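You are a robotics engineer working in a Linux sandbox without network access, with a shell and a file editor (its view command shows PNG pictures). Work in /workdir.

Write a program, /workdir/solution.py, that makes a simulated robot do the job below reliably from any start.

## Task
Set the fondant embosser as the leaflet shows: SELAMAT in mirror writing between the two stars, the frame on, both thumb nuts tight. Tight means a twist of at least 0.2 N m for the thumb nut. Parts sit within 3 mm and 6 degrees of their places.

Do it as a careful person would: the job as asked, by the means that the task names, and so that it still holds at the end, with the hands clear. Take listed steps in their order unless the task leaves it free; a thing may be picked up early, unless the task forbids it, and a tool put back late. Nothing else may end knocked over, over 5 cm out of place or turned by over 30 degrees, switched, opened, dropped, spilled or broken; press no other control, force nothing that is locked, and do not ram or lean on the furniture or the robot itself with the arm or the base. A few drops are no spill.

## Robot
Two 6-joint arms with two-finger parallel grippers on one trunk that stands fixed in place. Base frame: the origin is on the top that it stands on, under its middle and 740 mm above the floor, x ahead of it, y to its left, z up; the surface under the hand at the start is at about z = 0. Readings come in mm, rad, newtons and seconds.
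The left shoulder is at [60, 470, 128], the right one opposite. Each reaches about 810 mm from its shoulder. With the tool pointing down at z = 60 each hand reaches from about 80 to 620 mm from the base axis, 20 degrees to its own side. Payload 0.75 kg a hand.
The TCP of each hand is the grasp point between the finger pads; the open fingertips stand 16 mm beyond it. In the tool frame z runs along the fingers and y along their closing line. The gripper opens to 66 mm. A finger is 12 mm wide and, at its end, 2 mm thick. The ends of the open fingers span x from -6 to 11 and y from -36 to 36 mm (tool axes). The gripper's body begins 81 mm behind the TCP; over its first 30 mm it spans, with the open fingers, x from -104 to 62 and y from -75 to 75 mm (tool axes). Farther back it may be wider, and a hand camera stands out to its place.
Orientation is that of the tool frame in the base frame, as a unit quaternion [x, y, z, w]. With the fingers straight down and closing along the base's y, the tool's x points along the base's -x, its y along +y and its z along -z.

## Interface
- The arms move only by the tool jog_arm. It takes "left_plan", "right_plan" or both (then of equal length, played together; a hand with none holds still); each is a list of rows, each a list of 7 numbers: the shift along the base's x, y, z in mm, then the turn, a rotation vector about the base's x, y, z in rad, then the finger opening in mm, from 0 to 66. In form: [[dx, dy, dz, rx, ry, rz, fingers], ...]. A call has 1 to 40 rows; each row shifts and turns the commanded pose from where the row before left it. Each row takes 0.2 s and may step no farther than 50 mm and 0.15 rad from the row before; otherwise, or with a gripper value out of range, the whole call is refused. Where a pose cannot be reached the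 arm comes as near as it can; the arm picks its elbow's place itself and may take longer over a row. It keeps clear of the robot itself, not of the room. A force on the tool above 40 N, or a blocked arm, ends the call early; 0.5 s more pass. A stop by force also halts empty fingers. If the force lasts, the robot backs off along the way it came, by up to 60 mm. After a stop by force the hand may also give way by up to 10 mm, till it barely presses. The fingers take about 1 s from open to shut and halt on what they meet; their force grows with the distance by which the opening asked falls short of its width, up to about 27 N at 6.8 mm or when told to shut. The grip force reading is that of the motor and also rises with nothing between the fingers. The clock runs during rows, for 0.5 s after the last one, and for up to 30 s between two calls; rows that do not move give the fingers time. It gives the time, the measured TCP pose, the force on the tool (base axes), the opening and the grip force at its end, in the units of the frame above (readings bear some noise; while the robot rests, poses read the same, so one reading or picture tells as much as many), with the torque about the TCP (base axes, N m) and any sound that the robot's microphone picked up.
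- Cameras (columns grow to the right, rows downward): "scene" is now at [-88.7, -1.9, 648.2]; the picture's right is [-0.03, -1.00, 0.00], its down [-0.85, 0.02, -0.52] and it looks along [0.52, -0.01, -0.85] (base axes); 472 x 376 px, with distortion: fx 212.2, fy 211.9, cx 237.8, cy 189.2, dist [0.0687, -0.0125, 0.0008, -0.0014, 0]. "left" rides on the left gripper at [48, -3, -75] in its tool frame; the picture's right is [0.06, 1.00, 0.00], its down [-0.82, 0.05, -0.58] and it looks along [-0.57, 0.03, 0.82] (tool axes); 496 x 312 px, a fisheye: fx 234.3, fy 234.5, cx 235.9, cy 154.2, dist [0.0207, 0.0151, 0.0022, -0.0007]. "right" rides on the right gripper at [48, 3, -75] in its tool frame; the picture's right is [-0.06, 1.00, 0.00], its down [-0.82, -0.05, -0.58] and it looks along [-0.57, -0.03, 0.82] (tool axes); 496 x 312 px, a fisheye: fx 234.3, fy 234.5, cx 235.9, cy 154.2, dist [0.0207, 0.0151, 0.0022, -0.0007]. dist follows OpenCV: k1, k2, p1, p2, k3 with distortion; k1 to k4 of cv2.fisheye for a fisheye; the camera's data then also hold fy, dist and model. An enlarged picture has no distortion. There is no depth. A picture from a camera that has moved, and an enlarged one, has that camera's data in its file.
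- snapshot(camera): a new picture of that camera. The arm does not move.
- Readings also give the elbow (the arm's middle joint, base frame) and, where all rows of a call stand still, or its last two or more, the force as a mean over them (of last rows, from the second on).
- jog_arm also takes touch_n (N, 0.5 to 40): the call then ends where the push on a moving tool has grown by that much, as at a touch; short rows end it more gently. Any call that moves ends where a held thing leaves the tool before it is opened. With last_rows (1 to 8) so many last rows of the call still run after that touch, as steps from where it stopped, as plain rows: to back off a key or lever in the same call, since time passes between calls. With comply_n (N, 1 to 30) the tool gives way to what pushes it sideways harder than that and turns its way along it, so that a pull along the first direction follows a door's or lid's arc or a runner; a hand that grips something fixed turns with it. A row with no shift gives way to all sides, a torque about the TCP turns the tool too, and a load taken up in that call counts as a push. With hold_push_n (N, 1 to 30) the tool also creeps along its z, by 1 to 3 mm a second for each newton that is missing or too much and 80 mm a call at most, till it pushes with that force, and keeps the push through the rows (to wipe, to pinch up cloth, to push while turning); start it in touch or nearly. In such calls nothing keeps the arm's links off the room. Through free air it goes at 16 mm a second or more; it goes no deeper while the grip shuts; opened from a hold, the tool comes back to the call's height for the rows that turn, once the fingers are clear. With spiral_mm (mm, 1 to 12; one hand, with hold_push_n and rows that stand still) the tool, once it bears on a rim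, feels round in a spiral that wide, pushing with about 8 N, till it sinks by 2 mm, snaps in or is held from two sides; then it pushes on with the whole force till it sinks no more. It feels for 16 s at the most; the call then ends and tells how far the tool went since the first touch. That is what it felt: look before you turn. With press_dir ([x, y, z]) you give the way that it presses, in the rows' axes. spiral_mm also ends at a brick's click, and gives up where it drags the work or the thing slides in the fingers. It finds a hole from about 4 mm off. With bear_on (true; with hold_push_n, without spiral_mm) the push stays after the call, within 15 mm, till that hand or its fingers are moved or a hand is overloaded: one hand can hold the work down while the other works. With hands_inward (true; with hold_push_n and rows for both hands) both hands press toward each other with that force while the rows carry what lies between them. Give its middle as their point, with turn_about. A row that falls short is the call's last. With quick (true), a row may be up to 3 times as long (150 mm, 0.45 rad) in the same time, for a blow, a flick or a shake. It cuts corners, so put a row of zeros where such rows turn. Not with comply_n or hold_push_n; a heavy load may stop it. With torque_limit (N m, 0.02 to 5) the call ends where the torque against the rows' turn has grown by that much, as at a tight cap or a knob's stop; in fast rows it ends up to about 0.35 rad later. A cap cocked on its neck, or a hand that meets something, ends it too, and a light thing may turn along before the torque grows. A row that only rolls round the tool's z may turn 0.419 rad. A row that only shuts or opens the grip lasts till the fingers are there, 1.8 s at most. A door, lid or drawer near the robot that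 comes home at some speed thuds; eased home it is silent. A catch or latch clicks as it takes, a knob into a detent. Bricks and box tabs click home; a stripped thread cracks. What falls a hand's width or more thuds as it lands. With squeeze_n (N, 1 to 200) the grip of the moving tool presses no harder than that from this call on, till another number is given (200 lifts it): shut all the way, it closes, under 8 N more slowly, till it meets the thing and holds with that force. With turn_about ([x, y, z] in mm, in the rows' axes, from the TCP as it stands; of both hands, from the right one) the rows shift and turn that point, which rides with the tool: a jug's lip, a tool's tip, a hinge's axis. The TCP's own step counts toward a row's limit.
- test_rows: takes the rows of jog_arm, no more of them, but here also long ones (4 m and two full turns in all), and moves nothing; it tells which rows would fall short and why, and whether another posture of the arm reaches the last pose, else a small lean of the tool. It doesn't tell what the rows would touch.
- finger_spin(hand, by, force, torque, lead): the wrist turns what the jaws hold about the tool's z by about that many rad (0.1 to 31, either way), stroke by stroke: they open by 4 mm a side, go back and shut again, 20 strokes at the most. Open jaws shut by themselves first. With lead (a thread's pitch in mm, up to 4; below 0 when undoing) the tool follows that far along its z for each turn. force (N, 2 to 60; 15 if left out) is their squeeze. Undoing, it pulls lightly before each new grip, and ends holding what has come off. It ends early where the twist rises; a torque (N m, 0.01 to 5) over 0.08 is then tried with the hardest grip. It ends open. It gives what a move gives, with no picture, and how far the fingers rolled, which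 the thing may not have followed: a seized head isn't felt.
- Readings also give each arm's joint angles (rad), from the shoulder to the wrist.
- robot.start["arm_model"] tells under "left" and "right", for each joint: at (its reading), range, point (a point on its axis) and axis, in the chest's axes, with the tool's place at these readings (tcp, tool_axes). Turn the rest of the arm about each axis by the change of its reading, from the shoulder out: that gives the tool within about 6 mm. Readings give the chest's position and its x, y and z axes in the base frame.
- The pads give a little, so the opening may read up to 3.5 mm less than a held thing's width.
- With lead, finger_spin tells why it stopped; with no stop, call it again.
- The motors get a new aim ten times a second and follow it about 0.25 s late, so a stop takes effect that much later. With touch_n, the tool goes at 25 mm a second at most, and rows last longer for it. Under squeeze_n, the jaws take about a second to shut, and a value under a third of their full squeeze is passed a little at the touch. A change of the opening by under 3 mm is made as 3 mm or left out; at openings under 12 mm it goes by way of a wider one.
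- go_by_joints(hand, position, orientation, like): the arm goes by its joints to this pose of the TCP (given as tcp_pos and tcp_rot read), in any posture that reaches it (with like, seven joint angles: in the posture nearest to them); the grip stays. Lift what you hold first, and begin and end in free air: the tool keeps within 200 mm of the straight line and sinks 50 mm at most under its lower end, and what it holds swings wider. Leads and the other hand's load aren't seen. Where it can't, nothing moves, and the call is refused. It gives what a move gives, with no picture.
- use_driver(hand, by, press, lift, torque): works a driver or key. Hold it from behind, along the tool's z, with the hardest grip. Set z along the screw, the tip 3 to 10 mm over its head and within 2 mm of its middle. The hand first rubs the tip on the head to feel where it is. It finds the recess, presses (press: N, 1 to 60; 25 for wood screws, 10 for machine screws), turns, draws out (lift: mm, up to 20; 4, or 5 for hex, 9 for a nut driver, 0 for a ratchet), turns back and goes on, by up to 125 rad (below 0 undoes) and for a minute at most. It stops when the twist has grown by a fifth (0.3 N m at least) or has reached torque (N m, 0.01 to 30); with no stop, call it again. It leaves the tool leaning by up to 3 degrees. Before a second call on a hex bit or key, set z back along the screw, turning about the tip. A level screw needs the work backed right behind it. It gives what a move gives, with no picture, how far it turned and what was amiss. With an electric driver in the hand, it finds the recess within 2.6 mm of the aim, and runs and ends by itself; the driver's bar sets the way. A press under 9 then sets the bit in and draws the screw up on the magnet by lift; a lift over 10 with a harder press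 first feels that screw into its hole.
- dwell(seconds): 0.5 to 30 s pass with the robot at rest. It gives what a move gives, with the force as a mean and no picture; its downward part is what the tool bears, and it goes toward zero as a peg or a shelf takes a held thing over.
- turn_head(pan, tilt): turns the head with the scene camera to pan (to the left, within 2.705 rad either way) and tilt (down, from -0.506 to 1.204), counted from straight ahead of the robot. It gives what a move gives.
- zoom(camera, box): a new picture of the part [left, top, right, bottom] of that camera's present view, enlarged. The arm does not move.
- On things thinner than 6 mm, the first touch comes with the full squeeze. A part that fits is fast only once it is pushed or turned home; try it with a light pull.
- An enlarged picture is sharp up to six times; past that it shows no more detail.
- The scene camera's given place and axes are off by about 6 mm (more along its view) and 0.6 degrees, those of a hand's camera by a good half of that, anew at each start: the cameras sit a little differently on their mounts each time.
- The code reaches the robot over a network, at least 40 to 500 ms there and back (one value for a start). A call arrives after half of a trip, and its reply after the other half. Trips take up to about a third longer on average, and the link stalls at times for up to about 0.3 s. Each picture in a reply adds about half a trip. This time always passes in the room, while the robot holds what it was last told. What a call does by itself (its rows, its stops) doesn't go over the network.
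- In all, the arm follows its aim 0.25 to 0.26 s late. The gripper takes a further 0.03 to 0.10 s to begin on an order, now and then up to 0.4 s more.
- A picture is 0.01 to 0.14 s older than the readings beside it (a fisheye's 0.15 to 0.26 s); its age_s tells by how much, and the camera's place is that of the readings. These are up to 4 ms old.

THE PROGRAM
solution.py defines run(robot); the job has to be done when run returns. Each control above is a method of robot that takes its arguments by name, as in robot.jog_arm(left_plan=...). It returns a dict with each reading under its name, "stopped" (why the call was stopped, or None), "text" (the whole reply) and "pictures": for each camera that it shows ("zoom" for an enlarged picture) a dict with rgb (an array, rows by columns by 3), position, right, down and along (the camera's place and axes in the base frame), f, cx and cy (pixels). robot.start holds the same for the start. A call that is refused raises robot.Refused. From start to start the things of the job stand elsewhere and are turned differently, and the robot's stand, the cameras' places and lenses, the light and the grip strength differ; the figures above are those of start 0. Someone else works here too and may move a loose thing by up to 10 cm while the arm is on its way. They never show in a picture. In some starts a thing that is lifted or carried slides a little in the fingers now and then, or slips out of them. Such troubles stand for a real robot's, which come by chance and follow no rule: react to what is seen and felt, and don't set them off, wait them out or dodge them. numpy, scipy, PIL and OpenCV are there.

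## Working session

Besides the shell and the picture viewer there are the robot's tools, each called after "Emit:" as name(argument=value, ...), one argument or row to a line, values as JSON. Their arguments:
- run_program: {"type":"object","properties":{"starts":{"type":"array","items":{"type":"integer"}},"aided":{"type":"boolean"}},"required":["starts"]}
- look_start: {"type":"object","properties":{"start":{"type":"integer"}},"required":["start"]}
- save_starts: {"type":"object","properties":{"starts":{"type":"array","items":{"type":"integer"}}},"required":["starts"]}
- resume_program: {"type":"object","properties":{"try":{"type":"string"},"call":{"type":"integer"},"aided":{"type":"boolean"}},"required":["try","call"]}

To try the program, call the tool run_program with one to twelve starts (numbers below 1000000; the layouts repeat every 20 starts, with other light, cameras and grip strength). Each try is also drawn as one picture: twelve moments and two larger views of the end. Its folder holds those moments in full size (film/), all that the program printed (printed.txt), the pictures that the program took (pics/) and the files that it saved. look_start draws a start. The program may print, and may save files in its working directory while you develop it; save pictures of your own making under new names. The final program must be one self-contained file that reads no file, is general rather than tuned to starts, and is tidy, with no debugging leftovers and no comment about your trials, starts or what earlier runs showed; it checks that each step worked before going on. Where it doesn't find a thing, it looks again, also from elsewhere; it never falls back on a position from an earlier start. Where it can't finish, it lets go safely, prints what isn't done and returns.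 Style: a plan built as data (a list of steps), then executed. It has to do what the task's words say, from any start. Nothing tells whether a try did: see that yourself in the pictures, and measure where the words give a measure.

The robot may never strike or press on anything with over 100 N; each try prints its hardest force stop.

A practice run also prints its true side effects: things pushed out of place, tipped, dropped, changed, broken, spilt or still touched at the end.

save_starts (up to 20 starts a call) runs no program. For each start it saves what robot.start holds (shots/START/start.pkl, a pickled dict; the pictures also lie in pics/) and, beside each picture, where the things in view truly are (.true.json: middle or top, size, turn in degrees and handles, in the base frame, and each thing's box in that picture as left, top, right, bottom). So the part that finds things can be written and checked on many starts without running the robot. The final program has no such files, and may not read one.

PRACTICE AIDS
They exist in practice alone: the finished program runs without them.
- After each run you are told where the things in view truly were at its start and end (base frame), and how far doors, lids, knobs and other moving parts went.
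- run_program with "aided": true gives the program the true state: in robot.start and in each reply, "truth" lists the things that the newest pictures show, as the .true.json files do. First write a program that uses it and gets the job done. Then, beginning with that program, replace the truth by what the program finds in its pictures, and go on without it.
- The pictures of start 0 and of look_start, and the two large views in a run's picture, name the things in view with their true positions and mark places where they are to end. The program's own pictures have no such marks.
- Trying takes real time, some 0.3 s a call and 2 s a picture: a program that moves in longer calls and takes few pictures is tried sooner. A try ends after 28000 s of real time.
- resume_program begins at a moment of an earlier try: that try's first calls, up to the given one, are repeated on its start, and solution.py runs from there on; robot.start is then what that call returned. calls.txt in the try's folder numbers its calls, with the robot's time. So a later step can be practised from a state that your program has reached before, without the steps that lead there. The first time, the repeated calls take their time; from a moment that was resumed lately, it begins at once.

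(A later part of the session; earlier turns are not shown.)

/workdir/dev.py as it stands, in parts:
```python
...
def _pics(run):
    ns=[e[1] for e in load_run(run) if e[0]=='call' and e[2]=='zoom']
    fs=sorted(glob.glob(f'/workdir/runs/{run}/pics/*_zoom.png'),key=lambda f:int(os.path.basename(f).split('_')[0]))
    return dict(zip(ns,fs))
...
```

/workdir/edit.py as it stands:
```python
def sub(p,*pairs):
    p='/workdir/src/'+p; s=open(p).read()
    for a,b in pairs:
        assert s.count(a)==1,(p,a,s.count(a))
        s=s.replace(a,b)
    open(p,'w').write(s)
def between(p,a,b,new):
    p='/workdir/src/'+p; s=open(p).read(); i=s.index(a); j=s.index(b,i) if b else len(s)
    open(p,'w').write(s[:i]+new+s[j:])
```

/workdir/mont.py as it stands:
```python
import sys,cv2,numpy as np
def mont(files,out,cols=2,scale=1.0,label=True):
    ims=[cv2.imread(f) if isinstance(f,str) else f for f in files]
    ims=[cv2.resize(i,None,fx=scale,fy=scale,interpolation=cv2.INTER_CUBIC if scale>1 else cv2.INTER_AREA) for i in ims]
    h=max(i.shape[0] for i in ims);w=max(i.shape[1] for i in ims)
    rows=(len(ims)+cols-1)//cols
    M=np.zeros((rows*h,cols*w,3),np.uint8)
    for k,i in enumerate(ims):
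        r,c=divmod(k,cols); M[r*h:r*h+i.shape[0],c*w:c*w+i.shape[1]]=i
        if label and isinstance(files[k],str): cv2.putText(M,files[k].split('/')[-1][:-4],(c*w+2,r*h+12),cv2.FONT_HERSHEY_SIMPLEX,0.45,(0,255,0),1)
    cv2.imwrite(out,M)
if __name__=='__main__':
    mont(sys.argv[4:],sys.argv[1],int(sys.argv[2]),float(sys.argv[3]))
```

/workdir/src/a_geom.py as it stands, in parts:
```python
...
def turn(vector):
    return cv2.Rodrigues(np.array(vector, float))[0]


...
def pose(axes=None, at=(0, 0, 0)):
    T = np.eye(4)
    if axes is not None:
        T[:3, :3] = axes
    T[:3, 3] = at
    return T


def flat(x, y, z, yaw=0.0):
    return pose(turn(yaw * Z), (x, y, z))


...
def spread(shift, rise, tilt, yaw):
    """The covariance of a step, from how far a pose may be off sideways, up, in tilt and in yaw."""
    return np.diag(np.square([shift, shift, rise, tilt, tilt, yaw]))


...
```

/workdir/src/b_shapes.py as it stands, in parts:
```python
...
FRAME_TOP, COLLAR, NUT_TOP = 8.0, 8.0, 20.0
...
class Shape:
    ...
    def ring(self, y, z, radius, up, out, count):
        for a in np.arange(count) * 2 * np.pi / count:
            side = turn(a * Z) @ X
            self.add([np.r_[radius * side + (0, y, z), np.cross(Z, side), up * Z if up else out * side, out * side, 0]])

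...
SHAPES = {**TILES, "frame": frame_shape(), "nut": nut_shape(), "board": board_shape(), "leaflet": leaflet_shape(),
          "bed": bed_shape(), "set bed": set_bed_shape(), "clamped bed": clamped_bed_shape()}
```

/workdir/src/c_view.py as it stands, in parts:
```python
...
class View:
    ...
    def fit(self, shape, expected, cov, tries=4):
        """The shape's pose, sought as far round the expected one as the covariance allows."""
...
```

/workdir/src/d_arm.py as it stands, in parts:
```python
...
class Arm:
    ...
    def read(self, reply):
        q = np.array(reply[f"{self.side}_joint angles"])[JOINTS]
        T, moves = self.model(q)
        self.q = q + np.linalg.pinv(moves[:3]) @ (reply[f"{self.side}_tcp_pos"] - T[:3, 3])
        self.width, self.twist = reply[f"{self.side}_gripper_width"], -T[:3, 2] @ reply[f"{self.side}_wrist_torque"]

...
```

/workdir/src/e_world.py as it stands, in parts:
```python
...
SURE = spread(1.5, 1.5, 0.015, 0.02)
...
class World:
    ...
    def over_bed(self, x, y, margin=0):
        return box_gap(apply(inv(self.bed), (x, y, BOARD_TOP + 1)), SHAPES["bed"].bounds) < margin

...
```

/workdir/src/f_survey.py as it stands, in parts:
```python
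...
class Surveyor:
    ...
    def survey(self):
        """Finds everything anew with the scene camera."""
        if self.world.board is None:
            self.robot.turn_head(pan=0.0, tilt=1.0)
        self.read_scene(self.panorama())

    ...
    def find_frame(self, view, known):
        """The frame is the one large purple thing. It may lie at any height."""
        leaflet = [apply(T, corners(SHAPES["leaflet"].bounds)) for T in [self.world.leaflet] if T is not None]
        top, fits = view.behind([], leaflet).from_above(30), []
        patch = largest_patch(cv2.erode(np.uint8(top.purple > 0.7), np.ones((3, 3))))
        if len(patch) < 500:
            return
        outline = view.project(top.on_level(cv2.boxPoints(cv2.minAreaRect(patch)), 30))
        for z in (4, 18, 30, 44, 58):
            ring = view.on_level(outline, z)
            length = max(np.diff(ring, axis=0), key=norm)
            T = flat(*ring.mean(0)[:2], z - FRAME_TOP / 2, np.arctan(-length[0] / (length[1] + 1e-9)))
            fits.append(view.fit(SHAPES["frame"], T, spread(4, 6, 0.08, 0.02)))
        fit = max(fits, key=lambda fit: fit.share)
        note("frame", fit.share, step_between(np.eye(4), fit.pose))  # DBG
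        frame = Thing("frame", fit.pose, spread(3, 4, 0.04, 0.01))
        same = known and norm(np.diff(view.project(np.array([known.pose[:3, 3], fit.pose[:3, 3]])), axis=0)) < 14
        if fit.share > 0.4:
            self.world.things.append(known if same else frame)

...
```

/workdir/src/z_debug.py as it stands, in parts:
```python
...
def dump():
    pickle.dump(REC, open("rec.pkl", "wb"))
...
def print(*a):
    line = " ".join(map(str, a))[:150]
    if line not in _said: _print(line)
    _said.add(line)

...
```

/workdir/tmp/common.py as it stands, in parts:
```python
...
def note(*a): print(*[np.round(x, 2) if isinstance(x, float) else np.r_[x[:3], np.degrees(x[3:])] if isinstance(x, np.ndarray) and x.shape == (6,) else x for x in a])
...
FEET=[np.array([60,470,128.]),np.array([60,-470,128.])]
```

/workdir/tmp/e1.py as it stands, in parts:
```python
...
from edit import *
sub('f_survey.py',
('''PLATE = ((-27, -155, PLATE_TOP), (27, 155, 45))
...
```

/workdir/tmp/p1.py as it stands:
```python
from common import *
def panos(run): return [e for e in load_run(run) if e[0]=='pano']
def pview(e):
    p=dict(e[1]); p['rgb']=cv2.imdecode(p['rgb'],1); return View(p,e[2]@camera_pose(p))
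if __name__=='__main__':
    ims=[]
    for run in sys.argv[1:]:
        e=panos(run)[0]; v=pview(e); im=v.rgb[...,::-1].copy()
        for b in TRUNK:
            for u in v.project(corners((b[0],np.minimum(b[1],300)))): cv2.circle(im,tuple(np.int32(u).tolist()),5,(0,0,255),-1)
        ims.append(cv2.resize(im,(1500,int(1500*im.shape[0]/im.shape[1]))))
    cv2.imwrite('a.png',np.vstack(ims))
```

View /workdir/runs/046_start2010/film.png

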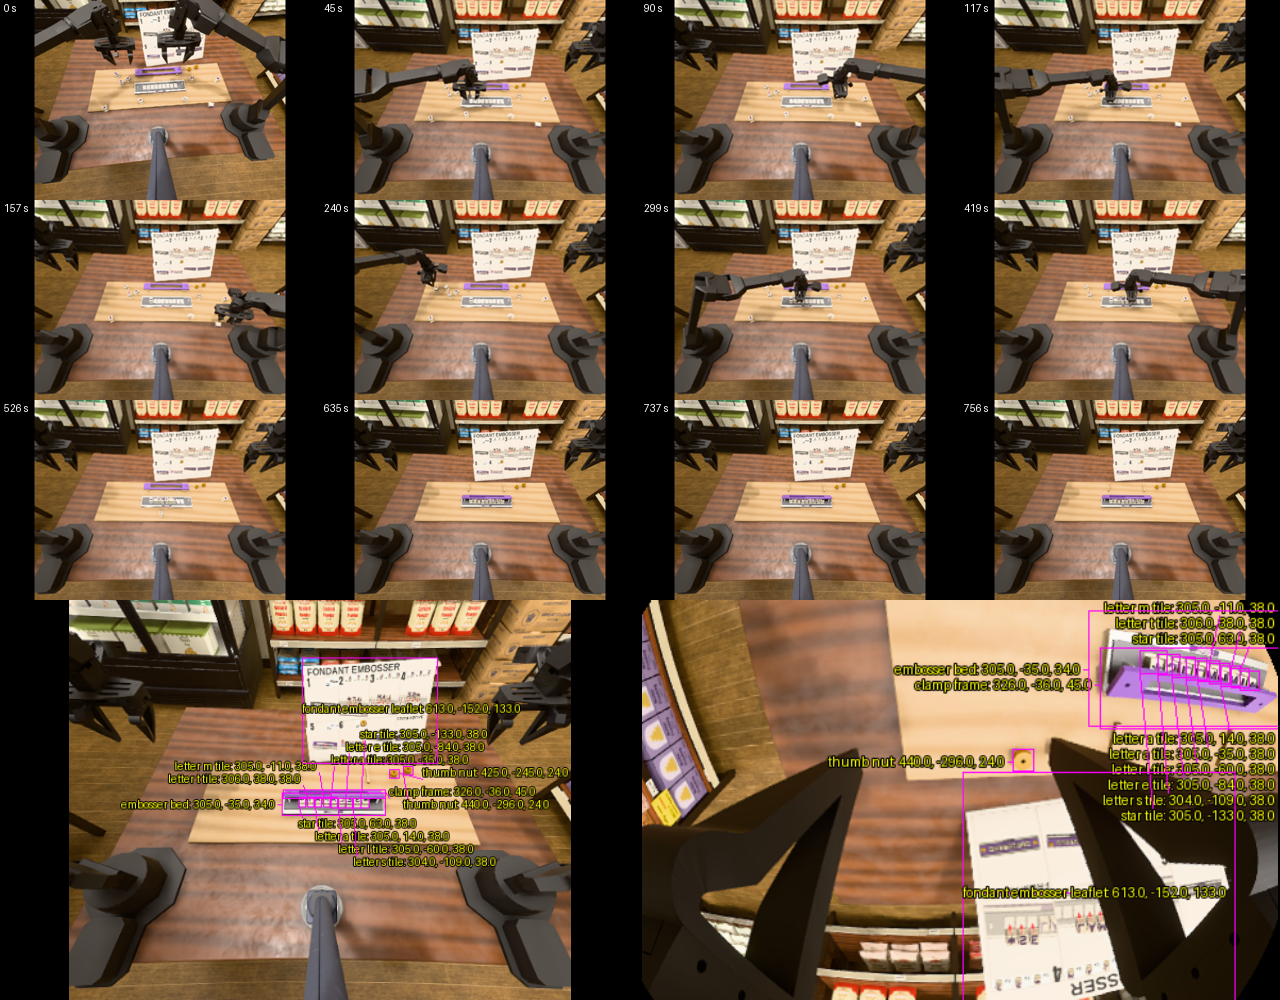

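```bash
cd /workdir && sed -n '325,353p' runs/046_start2010/calls.txt | tr '\n' ';'; echo; ls runs/046_start2010/pics/*.png | sed 's/.*\///' | tr '\n' ' ' | sed 's/_zoom.png//g' | cut -c1-3000; echo; cat runs/046_start2010/pics/564_zoom.json; cat dev.py; cat tmp/s6.py
```

```text
325 604.5 s zoom;326 604.7 s zoom;327 604.8 s zoom;328 604.9 s zoom;329 605.1 s zoom;330 605.2 s zoom;331 605.4 s zoom;332 605.5 s zoom;333 605.6 s zoom;334 605.8 s zoom;335 605.9 s zoom;336 606.0 s zoom;337 606.2 s zoom;338 606.3 s zoom;339 606.4 s zoom;340 606.6 s zoom;341 615.1 s jog_arm;342 615.2 s zoom;343 616.8 s jog_arm;344 616.9 s zoom;345 618.7 s jog_arm;346 620.2 s jog_arm;347 621.8 s jog_arm;348 623.8 s jog_arm;349 625.4 s jog_arm;350 627.2 s jog_arm;351 629.5 s jog_arm;352 635.4 s jog_arm;353 635.5 s snapshot;
000_left.png 000_right.png 000_scene.png 005_scene.png 006 007 008 009 010 011 012 013 014 015 016 017 018 019 020 021 022 023 026 027 030 033 037 041 042 045 048 052 056 059 068 071 078 082 088 090 098 104 108 110 121 127 130 132 140 142 151 154 157 159 166 168 177 180 185 187 194 196 203 206 211 213 219 222 230 233 238 240 246 248 255 258 263 265 273 275 284 287 291 293 300 306 310 312 321 323 330 333 336 338 346 349 355 358 361_scene.png 362 363 364 365 366 367 368 369 370 371 372 373 374 375 376 377 378 379 381 383 392_scene.png 393 394 395 396 397 398 399 400 401 402 403 404 405 406 407 408 409 410 412 414_scene.png 415 416 417 418 419 420 421 422 423 424 425 426 427 428 429 430 431 432 434 436_scene.png 437 438 439 440 441 442 443 444 445 446 447 448 449 450 451 452 453 454 456 458_scene.png 459 460 461 462 463 464 465 466 467 468 469 470 471 472 473 474 475 476 478 480_scene.png 481 482 483 484 485 486 487 488 489 490 491 492 493 494 495 496 497 498 500 502_scene.png 503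 504 505 506 507 508 509 510 511 512 513 514 515 516 517 518 519 520 522 524_scene.png 525 526 527 528 529 530 531 532 533 534 535 536 537 538 539 540 541 542 544 546_scene.png 547 548 549 550 551 552 553 554 555 556 557 558 559 560 561 562 563 564 

{"position": [-87.3, -0.1, 649.7], "right": [-0.0014, -1.0, 0.0], "down": [-0.8423, 0.0011, -0.539], "along": [0.539, -0.0007, -0.8423], "f": 1319.3, "cx": -777.3, "cy": -167.2, "age_s": 0.032}import glob,pickle,json,time,sys
for f in sorted(glob.glob('/workdir/src/[a-y]_*.py')): exec(compile(open(f).read(),f,'exec'))
from mont import mont
np.set_printoptions(precision=2,suppress=True,linewidth=170)
def draw(v,shape,T,im=None,col=(0,255,0)):
    im=v.rgb[...,::-1].copy() if im is None else im
    for u in v.edges_of(shape,T)[0]: cv2.circle(im,(int(round(u[0]*16)),int(round(u[1]*16))),12,col,-1,cv2.LINE_AA,4)
    return im
import os
def load_run(run):
    return pickle.load(open(f'/workdir/runs/{run}/rec.pkl','rb'))
@functools.cache
def _pics(run):
    ns=[e[1] for e in load_run(run) if e[0]=='call' and e[2]=='zoom']
    fs=sorted(glob.glob(f'/workdir/runs/{run}/pics/*_zoom.png'),key=lambda f:int(os.path.basename(f).split('_')[0]))
    return dict(zip(ns,fs))
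def pic_of(run,n):
    f=_pics(run)[n]; p=json.load(open(f[:-4]+'.json')); p['rgb']=cv2.imread(f)[...,::-1].copy(); return p
def view_of(run,e):
    """e: a 'fit' entry"""
    p=pic_of(run,e[1]); v=View(p,e[3]); v.covered=cv2.imdecode(e[4],0); v.blocks=e[8]; return v
def big(v,items,box=None,k=3):
    im=cv2.resize(v.rgb[...,::-1],None,fx=k,fy=k,interpolation=cv2.INTER_CUBIC)
    for (shape,T,col) in items:
        for u in v.edges_of(shape,T)[0]: cv2.circle(im,(int(round(((u[0]+.5)*k-.5)*16)),int(round(((u[1]+.5)*k-.5)*16))),18,col,-1,cv2.LINE_AA,4)
    return im if box is None else im[box[1]*k:box[3]*k,box[0]*k:box[2]*k]
from p1 import *
import dev
def nt(*a):
    if 'nut' in a[:2]: note(*a)
dev.note=nt
def replay(run,k):
    e=panos(run)[k]; v=pview(e); w=World(FEET); S=Surveyor(None,w); w.board,w.bed=e[3],e[4]
    w.things=[Thing(kind,T,SURE if sure else 4*SURE) for kind,T,sure in e[5]]
    S.read_scene(v); return w,e,v
if __name__=='__main__':
  a=sys.argv[1:]
  for run,k in zip(a[::2],a[1::2]):
    w,e,v=replay(run,int(k))
    print(run,k,[(apply(t.pose,10*Z).round().tolist(),round(np.degrees(tilt_of(t.pose)))) for t in w.things if t.kind=='nut'],'TRUE',[(t['centre'],t['tilt']) for t in e[6] if 'nut' in t['name']])
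```

View /workdir/runs/046_start2009/film.png

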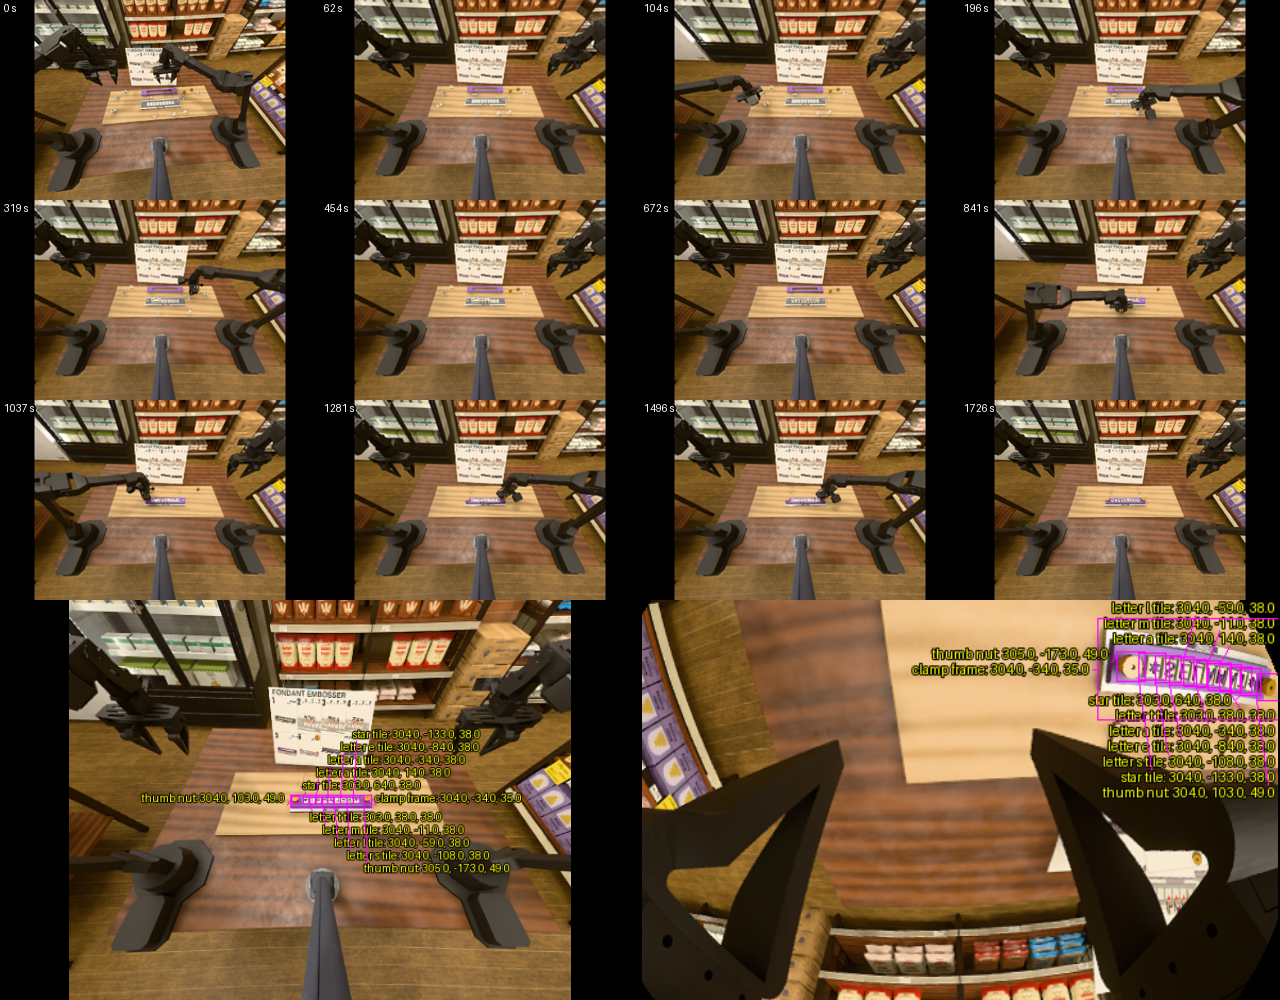

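```bash
cd /workdir && for s in 2009 2011; do ls runs/046_start$s/pics/*.png | sed 's/.*\///' | sort -n | tr '\n' ' ' | sed 's/_zoom.png//g; s/_scene.png/S/g' | python3 -c "
import sys
a=sys.stdin.read().split(); o=[]; skip=0; 
for i,x in enumerate(a):
    if x.endswith('S'): o.append('['+x+']'); last=int(x[:-1]); skip=1; continue
    if skip and int(x)==last+1: last+=1; continue
    skip=0; o.append(x)
print(' '.join(o[3:]))"; grep -n "snapshot" runs/046_start$s/calls.txt | cut -d: -f2 | tr '\n' ';'; echo; done; cat mont.py tmp/p1.py; cd runs/046_start2010/pics; python3 ../../../mont.py /workdir/tmp/a.png 3 1 381_zoom.png 383_zoom.png 412_zoom.png 395_zoom.png 396_zoom.png 401_zoom.png
```

```text
[005S] 019 020 021 024 025 028 031 035 039 040 044 047 051 056 057 [060S] 078 080 090 092 097 100 107 109 121 123 133 137 143 145 152 154 163 166 171 173 180 183 187 190 194 196 207 209 214 217 221 223 230 233 241 244 249 251 259 262 266 275 279 284 286 294 299 303 305 314 317 325 328 331 333 341 343 351 354 [358S] 375 377 [392S] 409 411 418 420 427 429 431 434 437 439 449 454 457 459 469 471 477 480 482 483 487 502 513 523 534 544 555 565 577 597 620 637 648 649 652 654 665 673 676 681 695 709 724 738 753 767 782 795 819 836 861 873 889 890 [892S]
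4 8.8 s snapshot;46 121.7 s snapshot;317 672.2 s snapshot;350 717.7 s snapshot;834 1719.2 s snapshot;
[005S] 026 027 030 033 037 041 042 045 048 052 057 059 068 070 076 080 084 086 098 100 106 109 113 115 126 128 137 141 145 149 152 161 163 170 174 179 181 190 192 200 204 208 211 217 219 227 230 235 237 245 247 250 253 257 259 267 273 276 278 285 287 295 298 302 304 312 314 323 326 [329S] 349 351 [366S] 386 388 400 403 411 413 415 418 423 425 433 439 442 444 453 462 465 469 484 493 504 519 529 543 553 563 585 599 611 612 616 618 626 634 637 641 656 670 682 693 706 716 727 737 757 770 771 [773S]
4 7.7 s snapshot;290 519.3 s snapshot;326 556.0 s snapshot;717 1294.2 s snapshot;
import sys,cv2,numpy as np
def mont(files,out,cols=2,scale=1.0,label=True):
    ims=[cv2.imread(f) if isinstance(f,str) else f for f in files]
    ims=[cv2.resize(i,None,fx=scale,fy=scale,interpolation=cv2.INTER_CUBIC if scale>1 else cv2.INTER_AREA) for i in ims]
    h=max(i.shape[0] for i in ims);w=max(i.shape[1] for i in ims)
    rows=(len(ims)+cols-1)//cols
    M=np.zeros((rows*h,cols*w,3),np.uint8)
    for k,i in enumerate(ims):
        r,c=divmod(k,cols); M[r*h:r*h+i.shape[0],c*w:c*w+i.shape[1]]=i
        if label and isinstance(files[k],str): cv2.putText(M,files[k].split('/')[-1][:-4],(c*w+2,r*h+12),cv2.FONT_HERSHEY_SIMPLEX,0.45,(0,255,0),1)
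    cv2.imwrite(out,M)
if __name__=='__main__':
    mont(sys.argv[4:],sys.argv[1],int(sys.argv[2]),float(sys.argv[3]))
from common import *
def panos(run): return [e for e in load_run(run) if e[0]=='pano']
def pview(e):
    p=dict(e[1]); p['rgb']=cv2.imdecode(p['rgb'],1); return View(p,e[2]@camera_pose(p))
if __name__=='__main__':
    ims=[]
    for run in sys.argv[1:]:
        e=panos(run)[0]; v=pview(e); im=v.rgb[...,::-1].copy()
        for b in TRUNK:
            for u in v.project(corners((b[0],np.minimum(b[1],300)))): cv2.circle(im,tuple(np.int32(u).tolist()),5,(0,0,255),-1)
        ims.append(cv2.resize(im,(1500,int(1500*im.shape[0]/im.shape[1]))))
    cv2.imwrite('a.png',np.vstack(ims))
```

View /workdir/tmp/a.png

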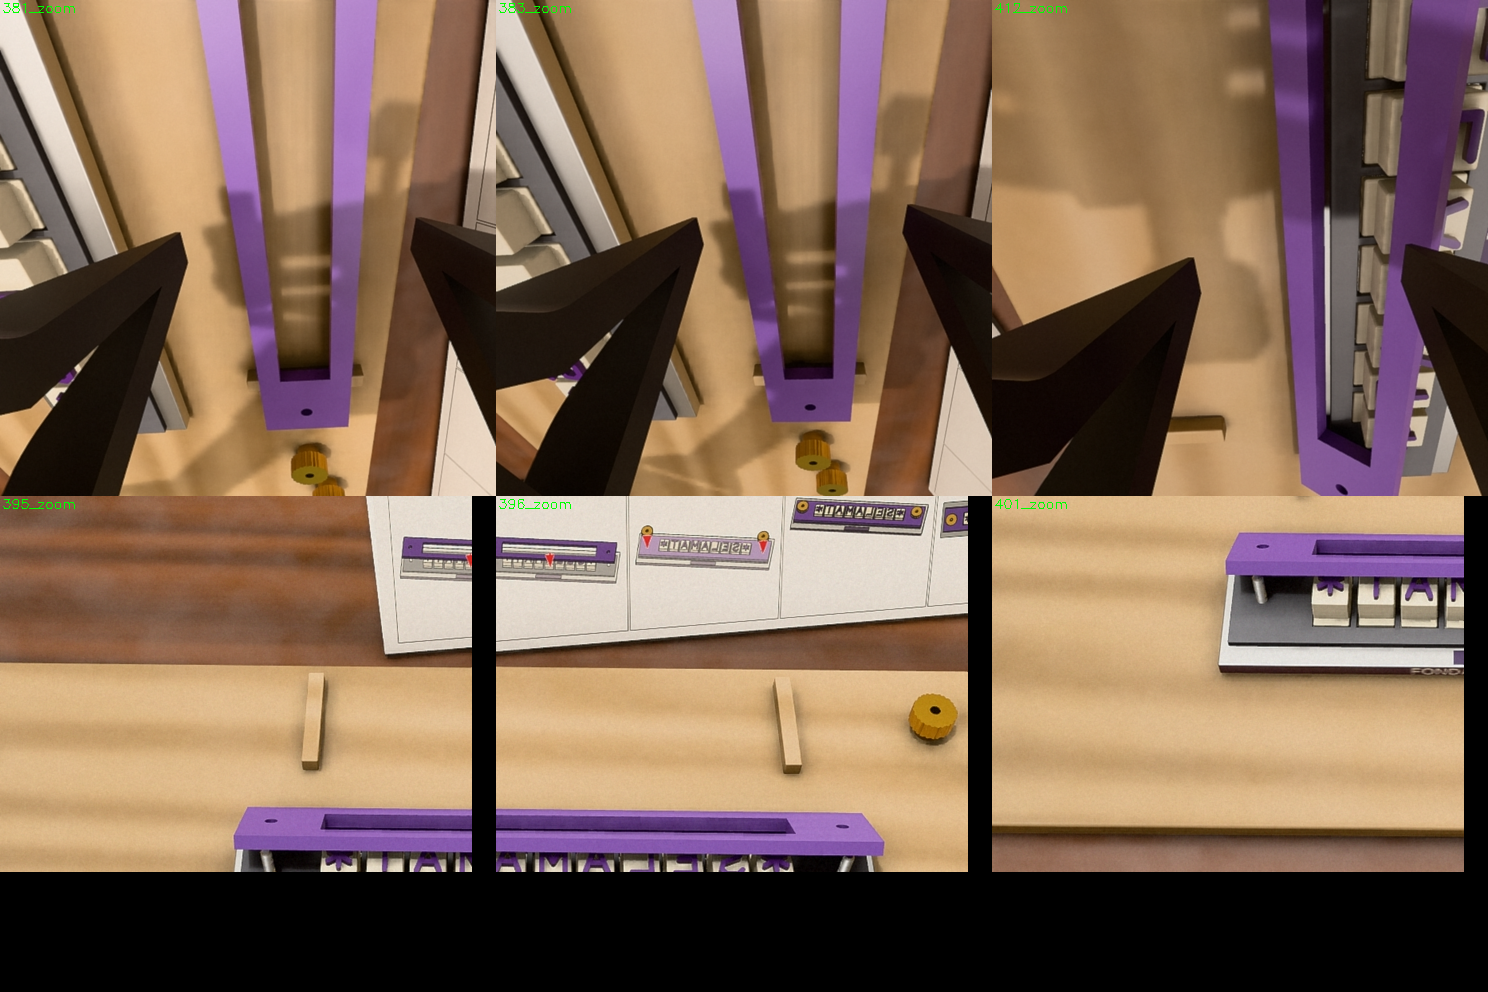

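```bash
cd /workdir/runs; python3 ../mont.py /workdir/tmp/a.png 4 0.8 046_start2009/pics/{375,377,396,409}_zoom.png 046_start2011/pics/{349,351,370,386}_zoom.png; sed -n '333,351p' 046_start2009/calls.txt | tr '\n' ';'; echo;  sed -n '309,327p' 046_start2011/calls.txt | tr '\n' ';'; grep -h "held thing" 04[0-5]_*/notes.txt | grep TROUBLE | wc -l; for d in 04[345]_*; do grep -A12 "STEP seat the frame" $d/notes.txt | grep -m1 width | tr '\n' ' '; done
```

```text
333 686.7 s jog_arm;334 687.0 s zoom;335 689.1 s jog_arm;336 689.4 s zoom;337 691.5 s jog_arm;338 693.3 s jog_arm;339 695.1 s jog_arm;340 696.9 s jog_arm;341 698.7 s jog_arm;342 700.5 s jog_arm;343 702.3 s jog_arm;344 704.1 s jog_arm;345 705.9 s jog_arm;346 708.1 s jog_arm;347 710.3 s jog_arm;348 711.9 s jog_arm;349 717.4 s jog_arm;350 717.7 s snapshot;351 718.2 s zoom;
309 529.5 s jog_arm;310 529.5 s zoom;311 531.0 s jog_arm;312 531.1 s zoom;313 532.8 s jog_arm;314 534.4 s jog_arm;315 535.9 s jog_arm;316 537.7 s jog_arm;317 539.3 s jog_arm;318 540.9 s jog_arm;319 542.4 s jog_arm;320 544.0 s jog_arm;321 545.5 s jog_arm;322 547.1 s jog_arm;323 548.7 s jog_arm;324 550.0 s jog_arm;325 555.9 s jog_arm;326 556.0 s snapshot;327 556.1 s zoom;3
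  width 51.2   width 51.2   width 51.3   width 51.3   width 51.1   width 51.1   width 51.3   width 51.4   width 51.0   width 51.3   width 51.1   width 51.2   width 51.2   width 51.1   width 51.2   width 51.1   width 51.2   width 51.1   width 51.2   width 51.3   width 51.2   width 51.1   width 51.1   width 51.2   width 51.1   width 51.3   width 51.2   width 51.1   width 51.1   width 51.1   width 51.2   width 51.1   width 51.3   width 51.3   width 51.0   width 51.1 
```

View /workdir/tmp/a.png

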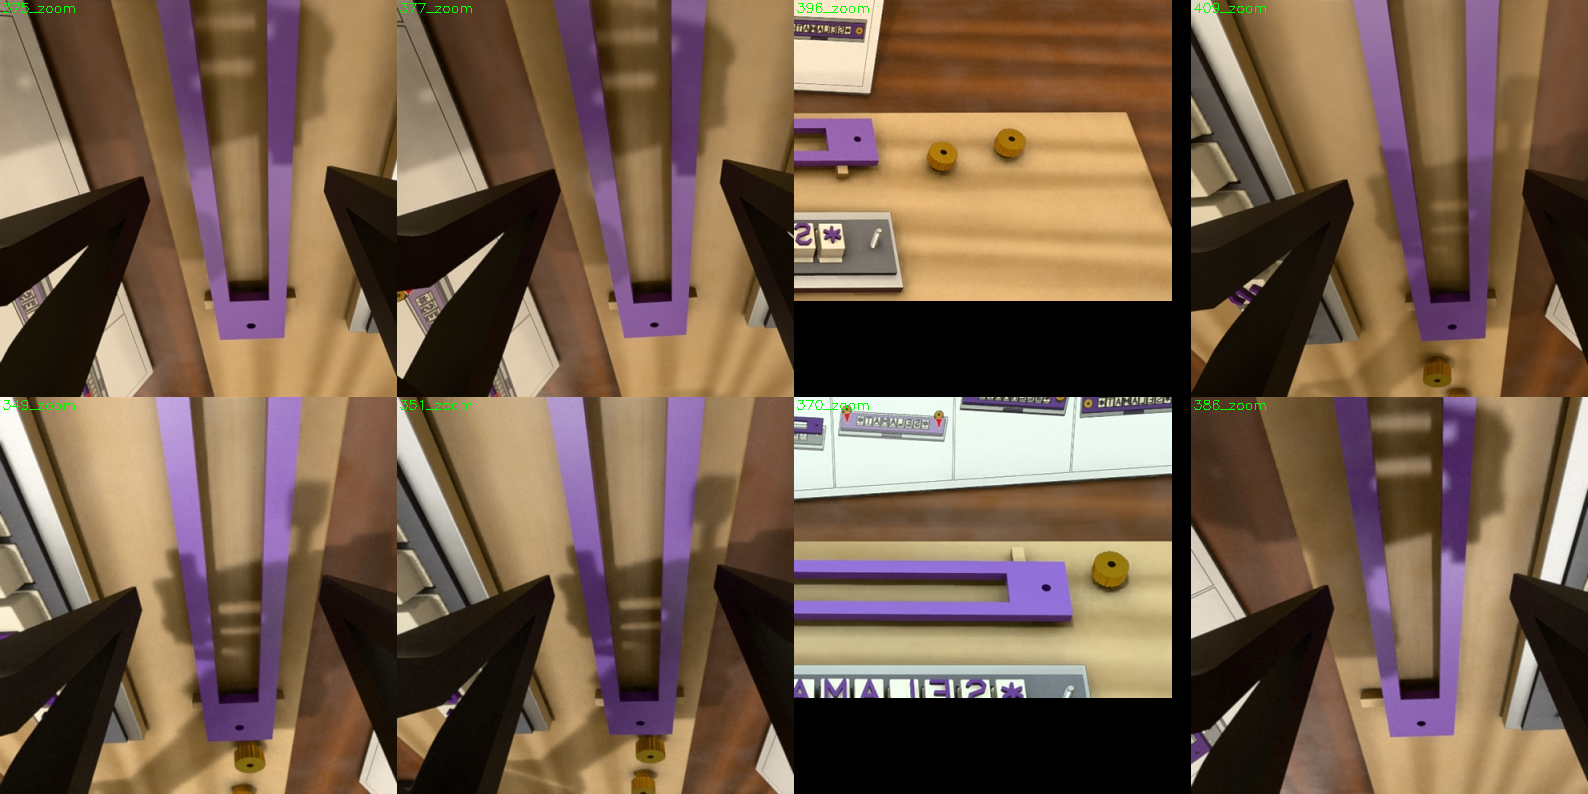

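```bash
cd /workdir && cat > tmp/g1.py <<'E'
import glob,re,numpy as np,collections
np.set_printoptions(precision=1,suppress=True,linewidth=200)
def vec(l): return np.array(l[l.index('[')+1:l.index(']')].split(),float)
D=collections.defaultdict(list)
for f in sorted(glob.glob('/workdir/runs/0[34][0-9]_*/notes.txt')):
    if f.split('/')[-2]<'037': continue
    L=open(f).read().splitlines()
    for i,l in enumerate(L):
        if l.startswith('  width') and 'settle' in L[i-1]:
            s=vec(L[i-1]); n=L[i+1]
            if n.startswith('  see'):
                k=n.split()[1]; k=k if k in('nut','frame') else 'tile'; v=vec(n); D[k].append(np.r_[s[2],v])
                if np.abs(v[:3]).max()>2.6 or np.abs(v[3:]).max()>5: print(f.split('/')[-2],k,'settle z',s[2],v)
            else: print(f.split('/')[-2],l,s,n[:90])
for k,v in D.items(): v=np.array(v); print(k,len(v),v.mean(0),v.std(0),v[:,0].min(),v[:,0].max())
print(np.array(D['frame'])[:,[0,3]].T)
E
python3 tmp/g1.py
```

```text
039_start15 tile settle z 0.9 [-0.  -0.5 -2.8 -0.4 -0.1 -0.3]
039_start9   width 0.0 [-0.3  0.3 -5.3 -0.   0.6 -0.2] TROUBLE the fingers missed the part
040_start36   width 25.2 [-0.3 -0.1  0.1  0.1 -0.1  0. ] STOPPED 499 jog_arm stopped in row 5 (left hand): the held thing left the tool; the comman
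040_start38 tile settle z 0.85 [ 0.3 -0.5 -3.5 -0.5 -0.4 -0.4]
040_start38 tile settle z -0.07 [-0.   0.1 -2.8 -0.2 -0.1 -0.1]
040_start39   width 25.1 [-0.4  0.1 -0.8  0.2 -0.1  0.1] STOPPED 376 jog_arm stopped in row 8 (right hand): the held thing left the tool; the comma
041_start36   width 51.1 [-0.   0.3  0.2  0.5 -0.2  0. ] TROUBLE the right arm fell short of its place 
043_start100 frame settle z -0.93 [-0.1  0.3  2.9  0.3  1.5 -0. ]
043_start102 tile settle z 1.63 [-0.6  0.9 -3.5  1.1 -0.1 -0.1]
043_start102 nut settle z -0.26 [ 0.2  0.3 -4.7 -0.2  2.9  0. ]
043_start103 tile settle z 0.88 [ 0.3  0.9 -2.8  2.1 -0.2  0.6]
043_start104 tile settle z 0.88 [ 0.2 -0.4 -6.5 -0.7 -0.7 -0.2]
043_start107 nut settle z 0.28 [ 0.3  0.1 -4.3  0.1  2.7  0. ]
043_start107 nut settle z 0.45 [ 0.4  0.4 -4.4  2.3 -0.5 -0. ]
043_start110 tile settle z -0.43 [ 0.1  0.9 -2.9  0.2 -0.  -0.4]
044_start113 frame settle z 0.21 [-0.6 -1.6 -4.3  0.3 -0.1 -0.1]
044_start118 tile settle z 0.59 [ 0.2  0.9 -2.8  0.8 -0.2  0.1]
044_start123 nut settle z 1.62 [ 0.1 -0.7 -3.9 -0.9 -0.1 -0. ]
045_start124 tile settle z 0.67 [-0.2  0.7 -4.9  0.9 -0.3  0.3]
tile 580 [ 0.2  0.   0.1  0.2  0.1 -0.1 -0. ] [0.7 0.3 0.5 0.8 0.8 0.3 0.2] -2.47 1.91
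frame 53 [ 0.  -0.1 -0.6 -0.2  0.1  0.8 -0. ] [1.3 0.3 0.8 0.8 0.2 1.1 0.1] -3.12 5.11
nut 163 [ 0.4  0.3 -0.  -1.3 -0.1 -0.1  0. ] [1.  0.4 0.7 0.7 0.6 0.5 0. ] -1.46 3.44
[[-0.4 -1.9  5.1  1.3 -0.1 -0.4  3.2  1.  -0.4  1.2 -0.2  1.  -3.1 -0.8  0.9  0.  -0.8 -0.9  0.6 -1.5  1.3 -0.6  0.8  1.   1.  -1.8  0.6 -1.2 -0.4  0.1  0.2 -0.7  0.6 -1.  -0.6 -1.3 -0.9 -1.9  0.3
   0.  -0.6 -0.8  1.2  0.1  0.7  0.8  1.4  0.2 -0.1 -0.1 -0.5 -0.5 -0.8]
 [-0.8 -0.2  0.1 -0.1  0.4 -0.2 -0.5  0.4 -0.6 -0.6 -0.2  0.2 -0.3 -0.3 -0.2 -1.1 -0.   2.9  0.1  0.7 -0.4 -0.7 -0.5 -0.4 -0.6  1.  -0.6 -0.1  0.3 -0.1 -4.3 -0.2 -0.4  0.1 -0.4  1.4 -0.1  0.3 -0.4
  -0.4 -0.4  0.4 -0.5 -0.3 -0.7 -0.7 -0.2 -0.1 -0.1 -0.4  0.  -0.2 -0.1]]
```

```bash
cd /workdir && cat > tmp/g2.py <<'E'
import glob,pickle,numpy as np
np.set_printoptions(precision=1,suppress=True,linewidth=200)
for d in sorted(glob.glob('/workdir/runs/0[34][0-9]_*')):
    if d.split('/')[-1]<'039': continue
    try: L=open(d+'/notes.txt').read().splitlines()
    except: continue
    for i,l in enumerate(L):
        if l.startswith('STEP seat the frame'):
            n0=int(l.split()[-2]); w=[j for j in range(i,i+12) if L[j].startswith('  width')]
            if w and int(L[w[0]-1].split()[1])>=5:
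                print(d.split('/')[-1],L[i+1][:60],L[w[0]-1])
                R=pickle.load(open(d+'/rec.pkl','rb')); n=0
                for r in R:
                    if r[0]=='call': n=r[1]; rep=r[4]; 
                    if r[0]=='move' and n0+4<=n<=n0+16 and rep[r[1]+'_gripper_width']>60:
                        print('  ',n,'want',(r[3]-r[2])*1000,'got',(r[6]-r[2])*1000,'lead',(r[5]-r[6])[1:3]*1000,'z',rep[r[1]+'_tcp_pos'][2])
            break
E
python3 tmp/g2.py > tmp/o.txt; grep -c start tmp/o.txt; head -60 tmp/o.txt
```

```text
5
040_start35 leg frame right True [425.87 -41.46  24.73] tilt 0.44 [306.2   settle 5 0.74 [-1.21 -0.34 -3.12 -0.44  0.19  0.14]
   376 want [ 0.   0.   0.   3.1 -6.1  0. ] got [ 1.5  6.  -5.2  3.8  1.4  2. ] lead [ 12.8 -14.5] z 65.0
   377 want [ -0.5   7.4  53.   -4.1 -66.4   1. ] got [ -2.8  12.5  44.3   0.4 -60.9   1. ] lead [16.7 -9.4] z 44.7
   378 want [0.  2.1 0.  0.  0.  0. ] got [ 0.5  8.7  8.3 -5.8 -7.6 -0. ] lead [ 13.5 -17.7] z 37.3
   379 want [  0.  -10.9   0.    5.9   0.   -2.4] got [ -0.  -11.1  -9.4   4.    6.   -0. ] lead [-36.2  -8.3] z 46.4
   380 want [0.  5.2 0.  0.  0.  0. ] got [ -0.2  -0.8  18.9  -0.1 -16.6   0. ] lead [ 24.6 -27.2] z 41.2
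   381 want [ 0. -4.  0.  0.  0.  0.] got [ 0.8 -9.7 -9.4  0.3 12.   0. ] lead [-28.4 -17.8] z 49.5
   382 want [ 0.  10.6  0.   0.   0.   0. ] got [-0.6 15.6 -0.1 -0.2 -4.  -0. ] lead [ 17.3 -17.7] z 40.7
   383 want [ 0.  -4.9  0.   0.   0.   0. ] got [ -0.3 -11.6   2.3  -0.1  -1.3   0. ] lead [-26.6 -20. ] z 46.6
043_start108 leg frame right True [423.08 -41.81  25.5 ] tilt 0.31 [304.0   settle 5 0.2 [-0.29 -0.41 -1.81 -0.15  0.06 -0.13]
   323 want [ 0.   7.8  0.  -3.  -5.8  1.6] got [ -1.8  19.  -17.4   0.1  -2.5   4. ] lead [-2.4 10.6] z 64.9
   324 want [ 0.   0.   0.   1.8 11.5 -4.4] got [ 0.1  2.4 -5.   0.  22.5  0. ] lead [-4.7 15.6] z 65.1
   325 want [ 0.   0.   0.   1.5 -6.8 -4.2] got [  0.    0.1   8.1   0.  -11.7  -7. ] lead [-4.8  7.5] z 62.6
   326 want [  1.6  -1.6  59.6  -3.2 -68.9   4.7] got [  1.6  -2.3  47.8  -4.1 -64.7   0. ] lead [-38.8  14.2] z 49.5
   327 want [0.  9.5 0.  0.  0.  0. ] got [  0.2   6.2  16.2   0.1 -10.7  -0. ] lead [11.3 -2. ] z 41.2
   328 want [ 0.  -5.1  0.   0.   0.   0. ] got [ -0.5  -1.9 -15.5  -0.2  12.5   0. ] lead [-41.2  13.5] z 46.9
   329 want [0.  4.9 0.  0.  0.  0. ] got [ 0.5  8.9  3.2  0.2 -6.8  0. ] lead [ 4.3 10.3] z 40.9
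   330 want [ 0.  -5.6  0.   0.   6.5  4.9] got [-0.7 -1.9  7.8 -1.3  8.8  7. ] lead [-44.2   2.5] z 39.7
   331 want [ 0.  -7.9  0.   3.8 -9.1 -3. ] got [  0.4 -10.9  -0.3   3.1  -9.9  -5. ] lead [-38.5   2.8] z 45.9
044_start118 leg frame right True [427.81 -37.33  25.73] tilt 0.67 [308.8   settle 5 0.88 [-1.27 -0.14 -1.27  0.04 -0.21 -0.01]
   337 want [ 0. 11.  0.  0.  0.  0.] got [-1.6 11.6  0.   3.1 -2.7 -0. ] lead [ 2.5 13.4] z 65.4
   338 want [ -0.8  -4.1  75.1   6.7 -68.4  -5.7] got [ -1.6  -3.7  51.5   5.8 -52.2  -8. ] lead [-47.6  39.3] z 52.0
   339 want [ 0.  14.4  0.   0.   0.   0. ] got [  0.2  13.5  29.8   1.1 -22.9  -0. ] lead [6.8 9.5] z 35.4
   340 want [  0.  -14.6   0.    0.    0.    0. ] got [ -0.2 -19.5  -3.6  -0.1   8.5   0. ] lead [-42.8  13.1] z 47.6
   341 want [0.  6.7 0.  0.  0.  0. ] got [-0.9  8.5  6.5  1.7 -6.2  0. ] lead [5.8 6.6] z 40.8
   342 want [ 0.  -5.1  0.   0.   0.   0. ] got [ -0.1   1.2 -25.1  -1.3  18.9  -0. ] lead [-53.3  31.7] z 47.6
   343 want [0.  6.7 0.  0.  0.  0. ] got [ 0.4 10.5  2.3 -0.6 -7.6  0. ] lead [ 0.5 29.4] z 40.9
   344 want [ 0. -5.  0.  0.  0.  0.] got [-0.8 -3.8 -6.6  2.4  5.3 -0. ] lead [-52.3  36. ] z 45.0
044_start120 leg frame right True [423.19 -30.42  25.62] tilt 0.72 [304.2   settle 5 1.0 [ 0.17  0.46 -1.9  -0.14 -0.19 -0.24]
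   334 want [ 0.   0.   0.   4.3 -4.5 -3.7] got [ 2.4  0.9  2.2  4.1 -7.3 -2. ] lead [3.7 4. ] z 65.8
   335 want [ 0.   0.   0.  -6.4  0.   0. ] got [ 0.6  0.2  1.3 -5.8  0.2 -4. ] lead [3.5 2.6] z 65.3
   336 want [ -0.8  18.9  36.3  -2.7 -52.4   6.7] got [ -0.4  19.9  31.2  -5.1 -47.3   7. ] lead [ 6.2 11.7] z 44.9
   337 want [0.  4.3 0.  0.  0.  0. ] got [  0.2   0.3  14.2   0.1 -12.    0. ] lead [10.8 -2.5] z 40.5
   338 want [ 0.  -3.5  0.   0.   0.   0. ] got [ -1.1  -3.4 -10.9   1.6  14.3   4. ] lead [-43.2   8.4] z 45.6
   339 want [ 0.   5.6  0.   2.  -7.1 -5. ] got [-3.3  5.4 -0.3  5.2 -5.5 -5. ] lead [8.2 8.7] z 42.7
   340 want [ 3.7  0.   0.  -4.3  0.   0. ] got [ 1.6  4.7  3.7 -3.1 -2.2 -2. ] lead [3.4 5. ] z 38.9
   341 want [ 0.  -6.3  0.   0.   0.   0. ] got [  0.7 -10.3   1.7  -1.8  -0.1  -4. ] lead [-39.6   3.3] z 44.2
   342 want [ 0.   0.   0.   4.3 -4.3  4.3] got [-0.3 -0.2 -0.3  4.9 -0.2 -0. ] lead [-39.4   3.6] z 44.4
045_start127 leg frame right True [429.54 -33.63  24.83] tilt 0.39 [309.8   settle 5 0.64 [ 0.   -0.64  0.8  -0.66 -0.02  0.15]
   387 want [ 0.  13.4  0.   0.   0.   0. ] got [ 0.8 11.9  8.  -1.7 -9.5 -0. ] lead [ 23.8 -34.7] z 64.2
   388 want [ -0.5  16.1  32.9   1.2 -46.2  -0.2] got [ -2.3  13.9  46.5   4.9 -57.3   1. ] lead [ 25.8 -35.8] z 42.4
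   389 want [ 0.  -2.4  0.   0.   0.   0. ] got [ -0.1   0.6 -12.1  -3.   11.6   4. ] lead [-25.2 -23.7] z 45.7
   390 want [0.  3.4 0.  0.  0.  0. ] got [-0.3  8.7  8.1  1.9 -4.4  2. ] lead [ 17.7 -31.8] z 38.4
   391 want [ 0.  -9.5  0.   3.  -6.  -9.9] got [ 0.7 -9.6 -8.4  0.2 -3.4 -6. ] lead [-25.1 -23.4] z 46.3
   392 want [0.  4.6 0.  0.  0.  0. ] got [-0.8  1.5 17.3  6.7 -9.  -1. ] lead [ 24.1 -40.7] z 40.3
   393 want [ 0.  -6.1  0.   0.   0.   0. ] got [ -0.2  -4.8 -12.5  -2.1   6.4  -0. ] lead [-26.  -28.2] z 46.7
   394 want [0.  5.3 0.  0.  0.  0. ] got [  0.5   0.4  11.9   0.2 -11.3  -0. ] lead [ 26.3 -40.2] z 42.9
```

```bash
cd /workdir && python3 - <<'E'
from edit import *
sub('f_survey.py',('''It may lie at any height."""''','''It may lie at any height, or lean with one rail on something."""'''),
("""        for z in (4, 18, 30, 44, 58):
""","""        for z, roll in itertools.product((4, 18, 30, 44, 58), np.arange(-3, 4) * 0.27):
"""),
("""            T = flat(*ring.mean(0)[:2], z - FRAME_TOP / 2, np.arctan(-length[0] / (length[1] + 1e-9)))
            fits.append(view.fit(SHAPES["frame"], T, spread(4, 6, 0.08, 0.02)))
""","""            T = flat(*ring.mean(0), np.arctan(-length[0] / (length[1] + 1e-9))) @ pose(turn(roll * Y))
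            fits.append(view.fit(SHAPES["frame"], T @ flat(0, 0, -FRAME_TOP / 2), spread(4, 6, 0.08, 0.02)))
"""))
E
cat > tmp/f1.py <<'E'
from common import *
class Fake:
    def __init__(s,run): s.d=f'/workdir/runs/{run}/pics/'; s.scenes=sorted(int(os.path.basename(f)[:-10]) for f in glob.glob(s.d+'*_scene.png'))[1:]; s.k=0
    def pic(s,name):
        p=json.load(open(s.d+name+'.json')); p['rgb']=cv2.imread(s.d+name+'.png')[...,::-1].copy(); return p
    def turn_head(s,**k): pass
    def snapshot(s,camera): s.n=s.scenes[s.k]; s.k+=1; return {'pictures':{'scene':s.pic('%03d_scene'%s.n)}}
    def zoom(s,**k): s.n+=1; return {'pictures':{'zoom':s.pic('%03d_zoom'%s.n)}}
def nt(*a):
    if a[0] in ('frame','bed'): note(*a)
dev.note=nt; dev.SPY=[type('S',(),dict(truth=None,n=0))]
if __name__=='__main__':
  for run in sys.argv[1:]:
    w=World(FEET); S=Surveyor(Fake(run),w)
    for k in range(3):
        t=time.time(); S.survey(); print(round(time.time()-t,1),[t.kind for t in w.things])
        for t in w.things:
            if w.over_bed(*t.pose[:2,3]) and t.kind!='frame': t.doubt=SURE
    pickle.dump((w.board,w.bed,w.leaflet,[(t.kind,t.pose) for t in w.things]),open('/workdir/tmp/w_%s.pkl'%run,'wb'))
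E
cd tmp && python3 f1.py 046_start2010 046_start2011
```

```text
bed 0.81 [305.89 -36.41  13.85   0.03  -0.02  -0.41]
bed 0.81 [305.96 -36.43  13.92   0.02  -0.02  -0.41]
frame 0.84 [424.87 -37.12  25.6    0.25  -0.18  -0.22]Traceback (most recent call last):
  File "/workdir/tmp/f1.py", line 16, in <module>
    t=time.time(); S.survey(); print(round(time.time()-t,1),[t.kind for t in w.things])
                   ~~~~~~~~^^
  File "/workdir/src/f_survey.py", line 33, in survey
    self.read_scene(self.panorama())
    ~~~~~~~~~~~~~~~^^^^^^^^^^^^^^^^^
  File "/workdir/src/f_survey.py", line 46, in read_scene
    self.search(view, 0.72)
    ~~~~~~~~~~~^^^^^^^^^^^^
  File "/workdir/src/f_survey.py", line 196, in search
    score, thing = self.identify(marked, kind, top.on_level(pixel, 26)[0])
                   ~~~~~~~~~~~~~^^^^^^^^^^^^^^^^^^^^^^^^^^^^^^^^^^^^^^^^^^
  File "/workdir/src/f_survey.py", line 218, in identify
    found += [self.examine(fine, kind, T, oddness) for T in starts[:10]]
              ~~~~~~~~~~~~^^^^^^^^^^^^^^^^^^^^^^^^
  File "/workdir/src/f_survey.py", line 234, in examine
    thing.dbg = (kind, round(np.degrees(tilt_of(thing.pose))), round(reading.score, 2), round(100 * np.diff(getattr(view, "rival", (0, 0)))[0]))  # DBG
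                                        ^^^^^^^
NameError: name 'tilt_of' is not defined
```

```bash
cd /workdir && echo "def tilt_of(T): return float(np.arccos(np.clip(T[2, 2], -1, 1)))" >> dev.py && cd tmp && python3 f1.py 046_start2010 046_start2011
```

```text
bed 0.81 [305.89 -36.41  13.85   0.03  -0.02  -0.41]
bed 0.81 [305.96 -36.43  13.92   0.02  -0.02  -0.41]
frame 0.84 [424.87 -37.12  25.6    0.25  -0.18  -0.22]
24.5 ['frame', 'nut', 'nut', 'M', '*', 'T', 'A', 'E', 'S', 'L', '*', 'A']
bed 0.7 [305.93 -36.56  13.91   0.07  -0.02  -0.36]
frame 0.84 [424.91 -37.07  25.68   0.2   -0.24  -0.24]
6.8 ['frame', '*', 'T', 'A', 'M', 'A', 'L', 'E', 'S', '*', 'nut', 'nut']
bed 0.58 [305.83 -36.44  13.76   0.03  -0.01  -0.37]
frame 0.84 [323.89 -36.85  43.28   0.28  37.31  -0.38]
5.5 ['frame', '*', 'T', 'A', 'M', 'A', 'L', 'E', 'S', '*', 'nut', 'nut']
bed 0.8 [314.06 -33.78  13.69   0.03   0.    -0.03]
bed 0.8 [314.21 -33.8   13.83   0.03   0.    -0.05]
frame 0.84 [432.86 -33.81  25.71   0.27  -0.32   0.16]
19.2 ['frame', 'nut', 'nut', 'M', 'A', '*', '*', 'S', 'A', 'E', 'L', 'T']
bed 0.67 [314.15 -33.91  13.92   0.06   0.02  -0.05]
frame 0.84 [433.05 -33.8   25.5    0.15  -0.43   0.06]
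6.2 ['frame', '*', 'T', 'A', 'M', 'A', 'L', 'E', 'S', '*', 'nut', 'nut']
bed 0.73 [314.08 -33.83  13.84   0.04  -0.07  -0.06]
frame 0.84 [419.91 -33.35  26.45   0.4   -0.21  -0.23]
5.4 ['frame', '*', 'T', 'A', 'M', 'A', 'L', 'E', 'S', '*', 'nut', 'nut']
```

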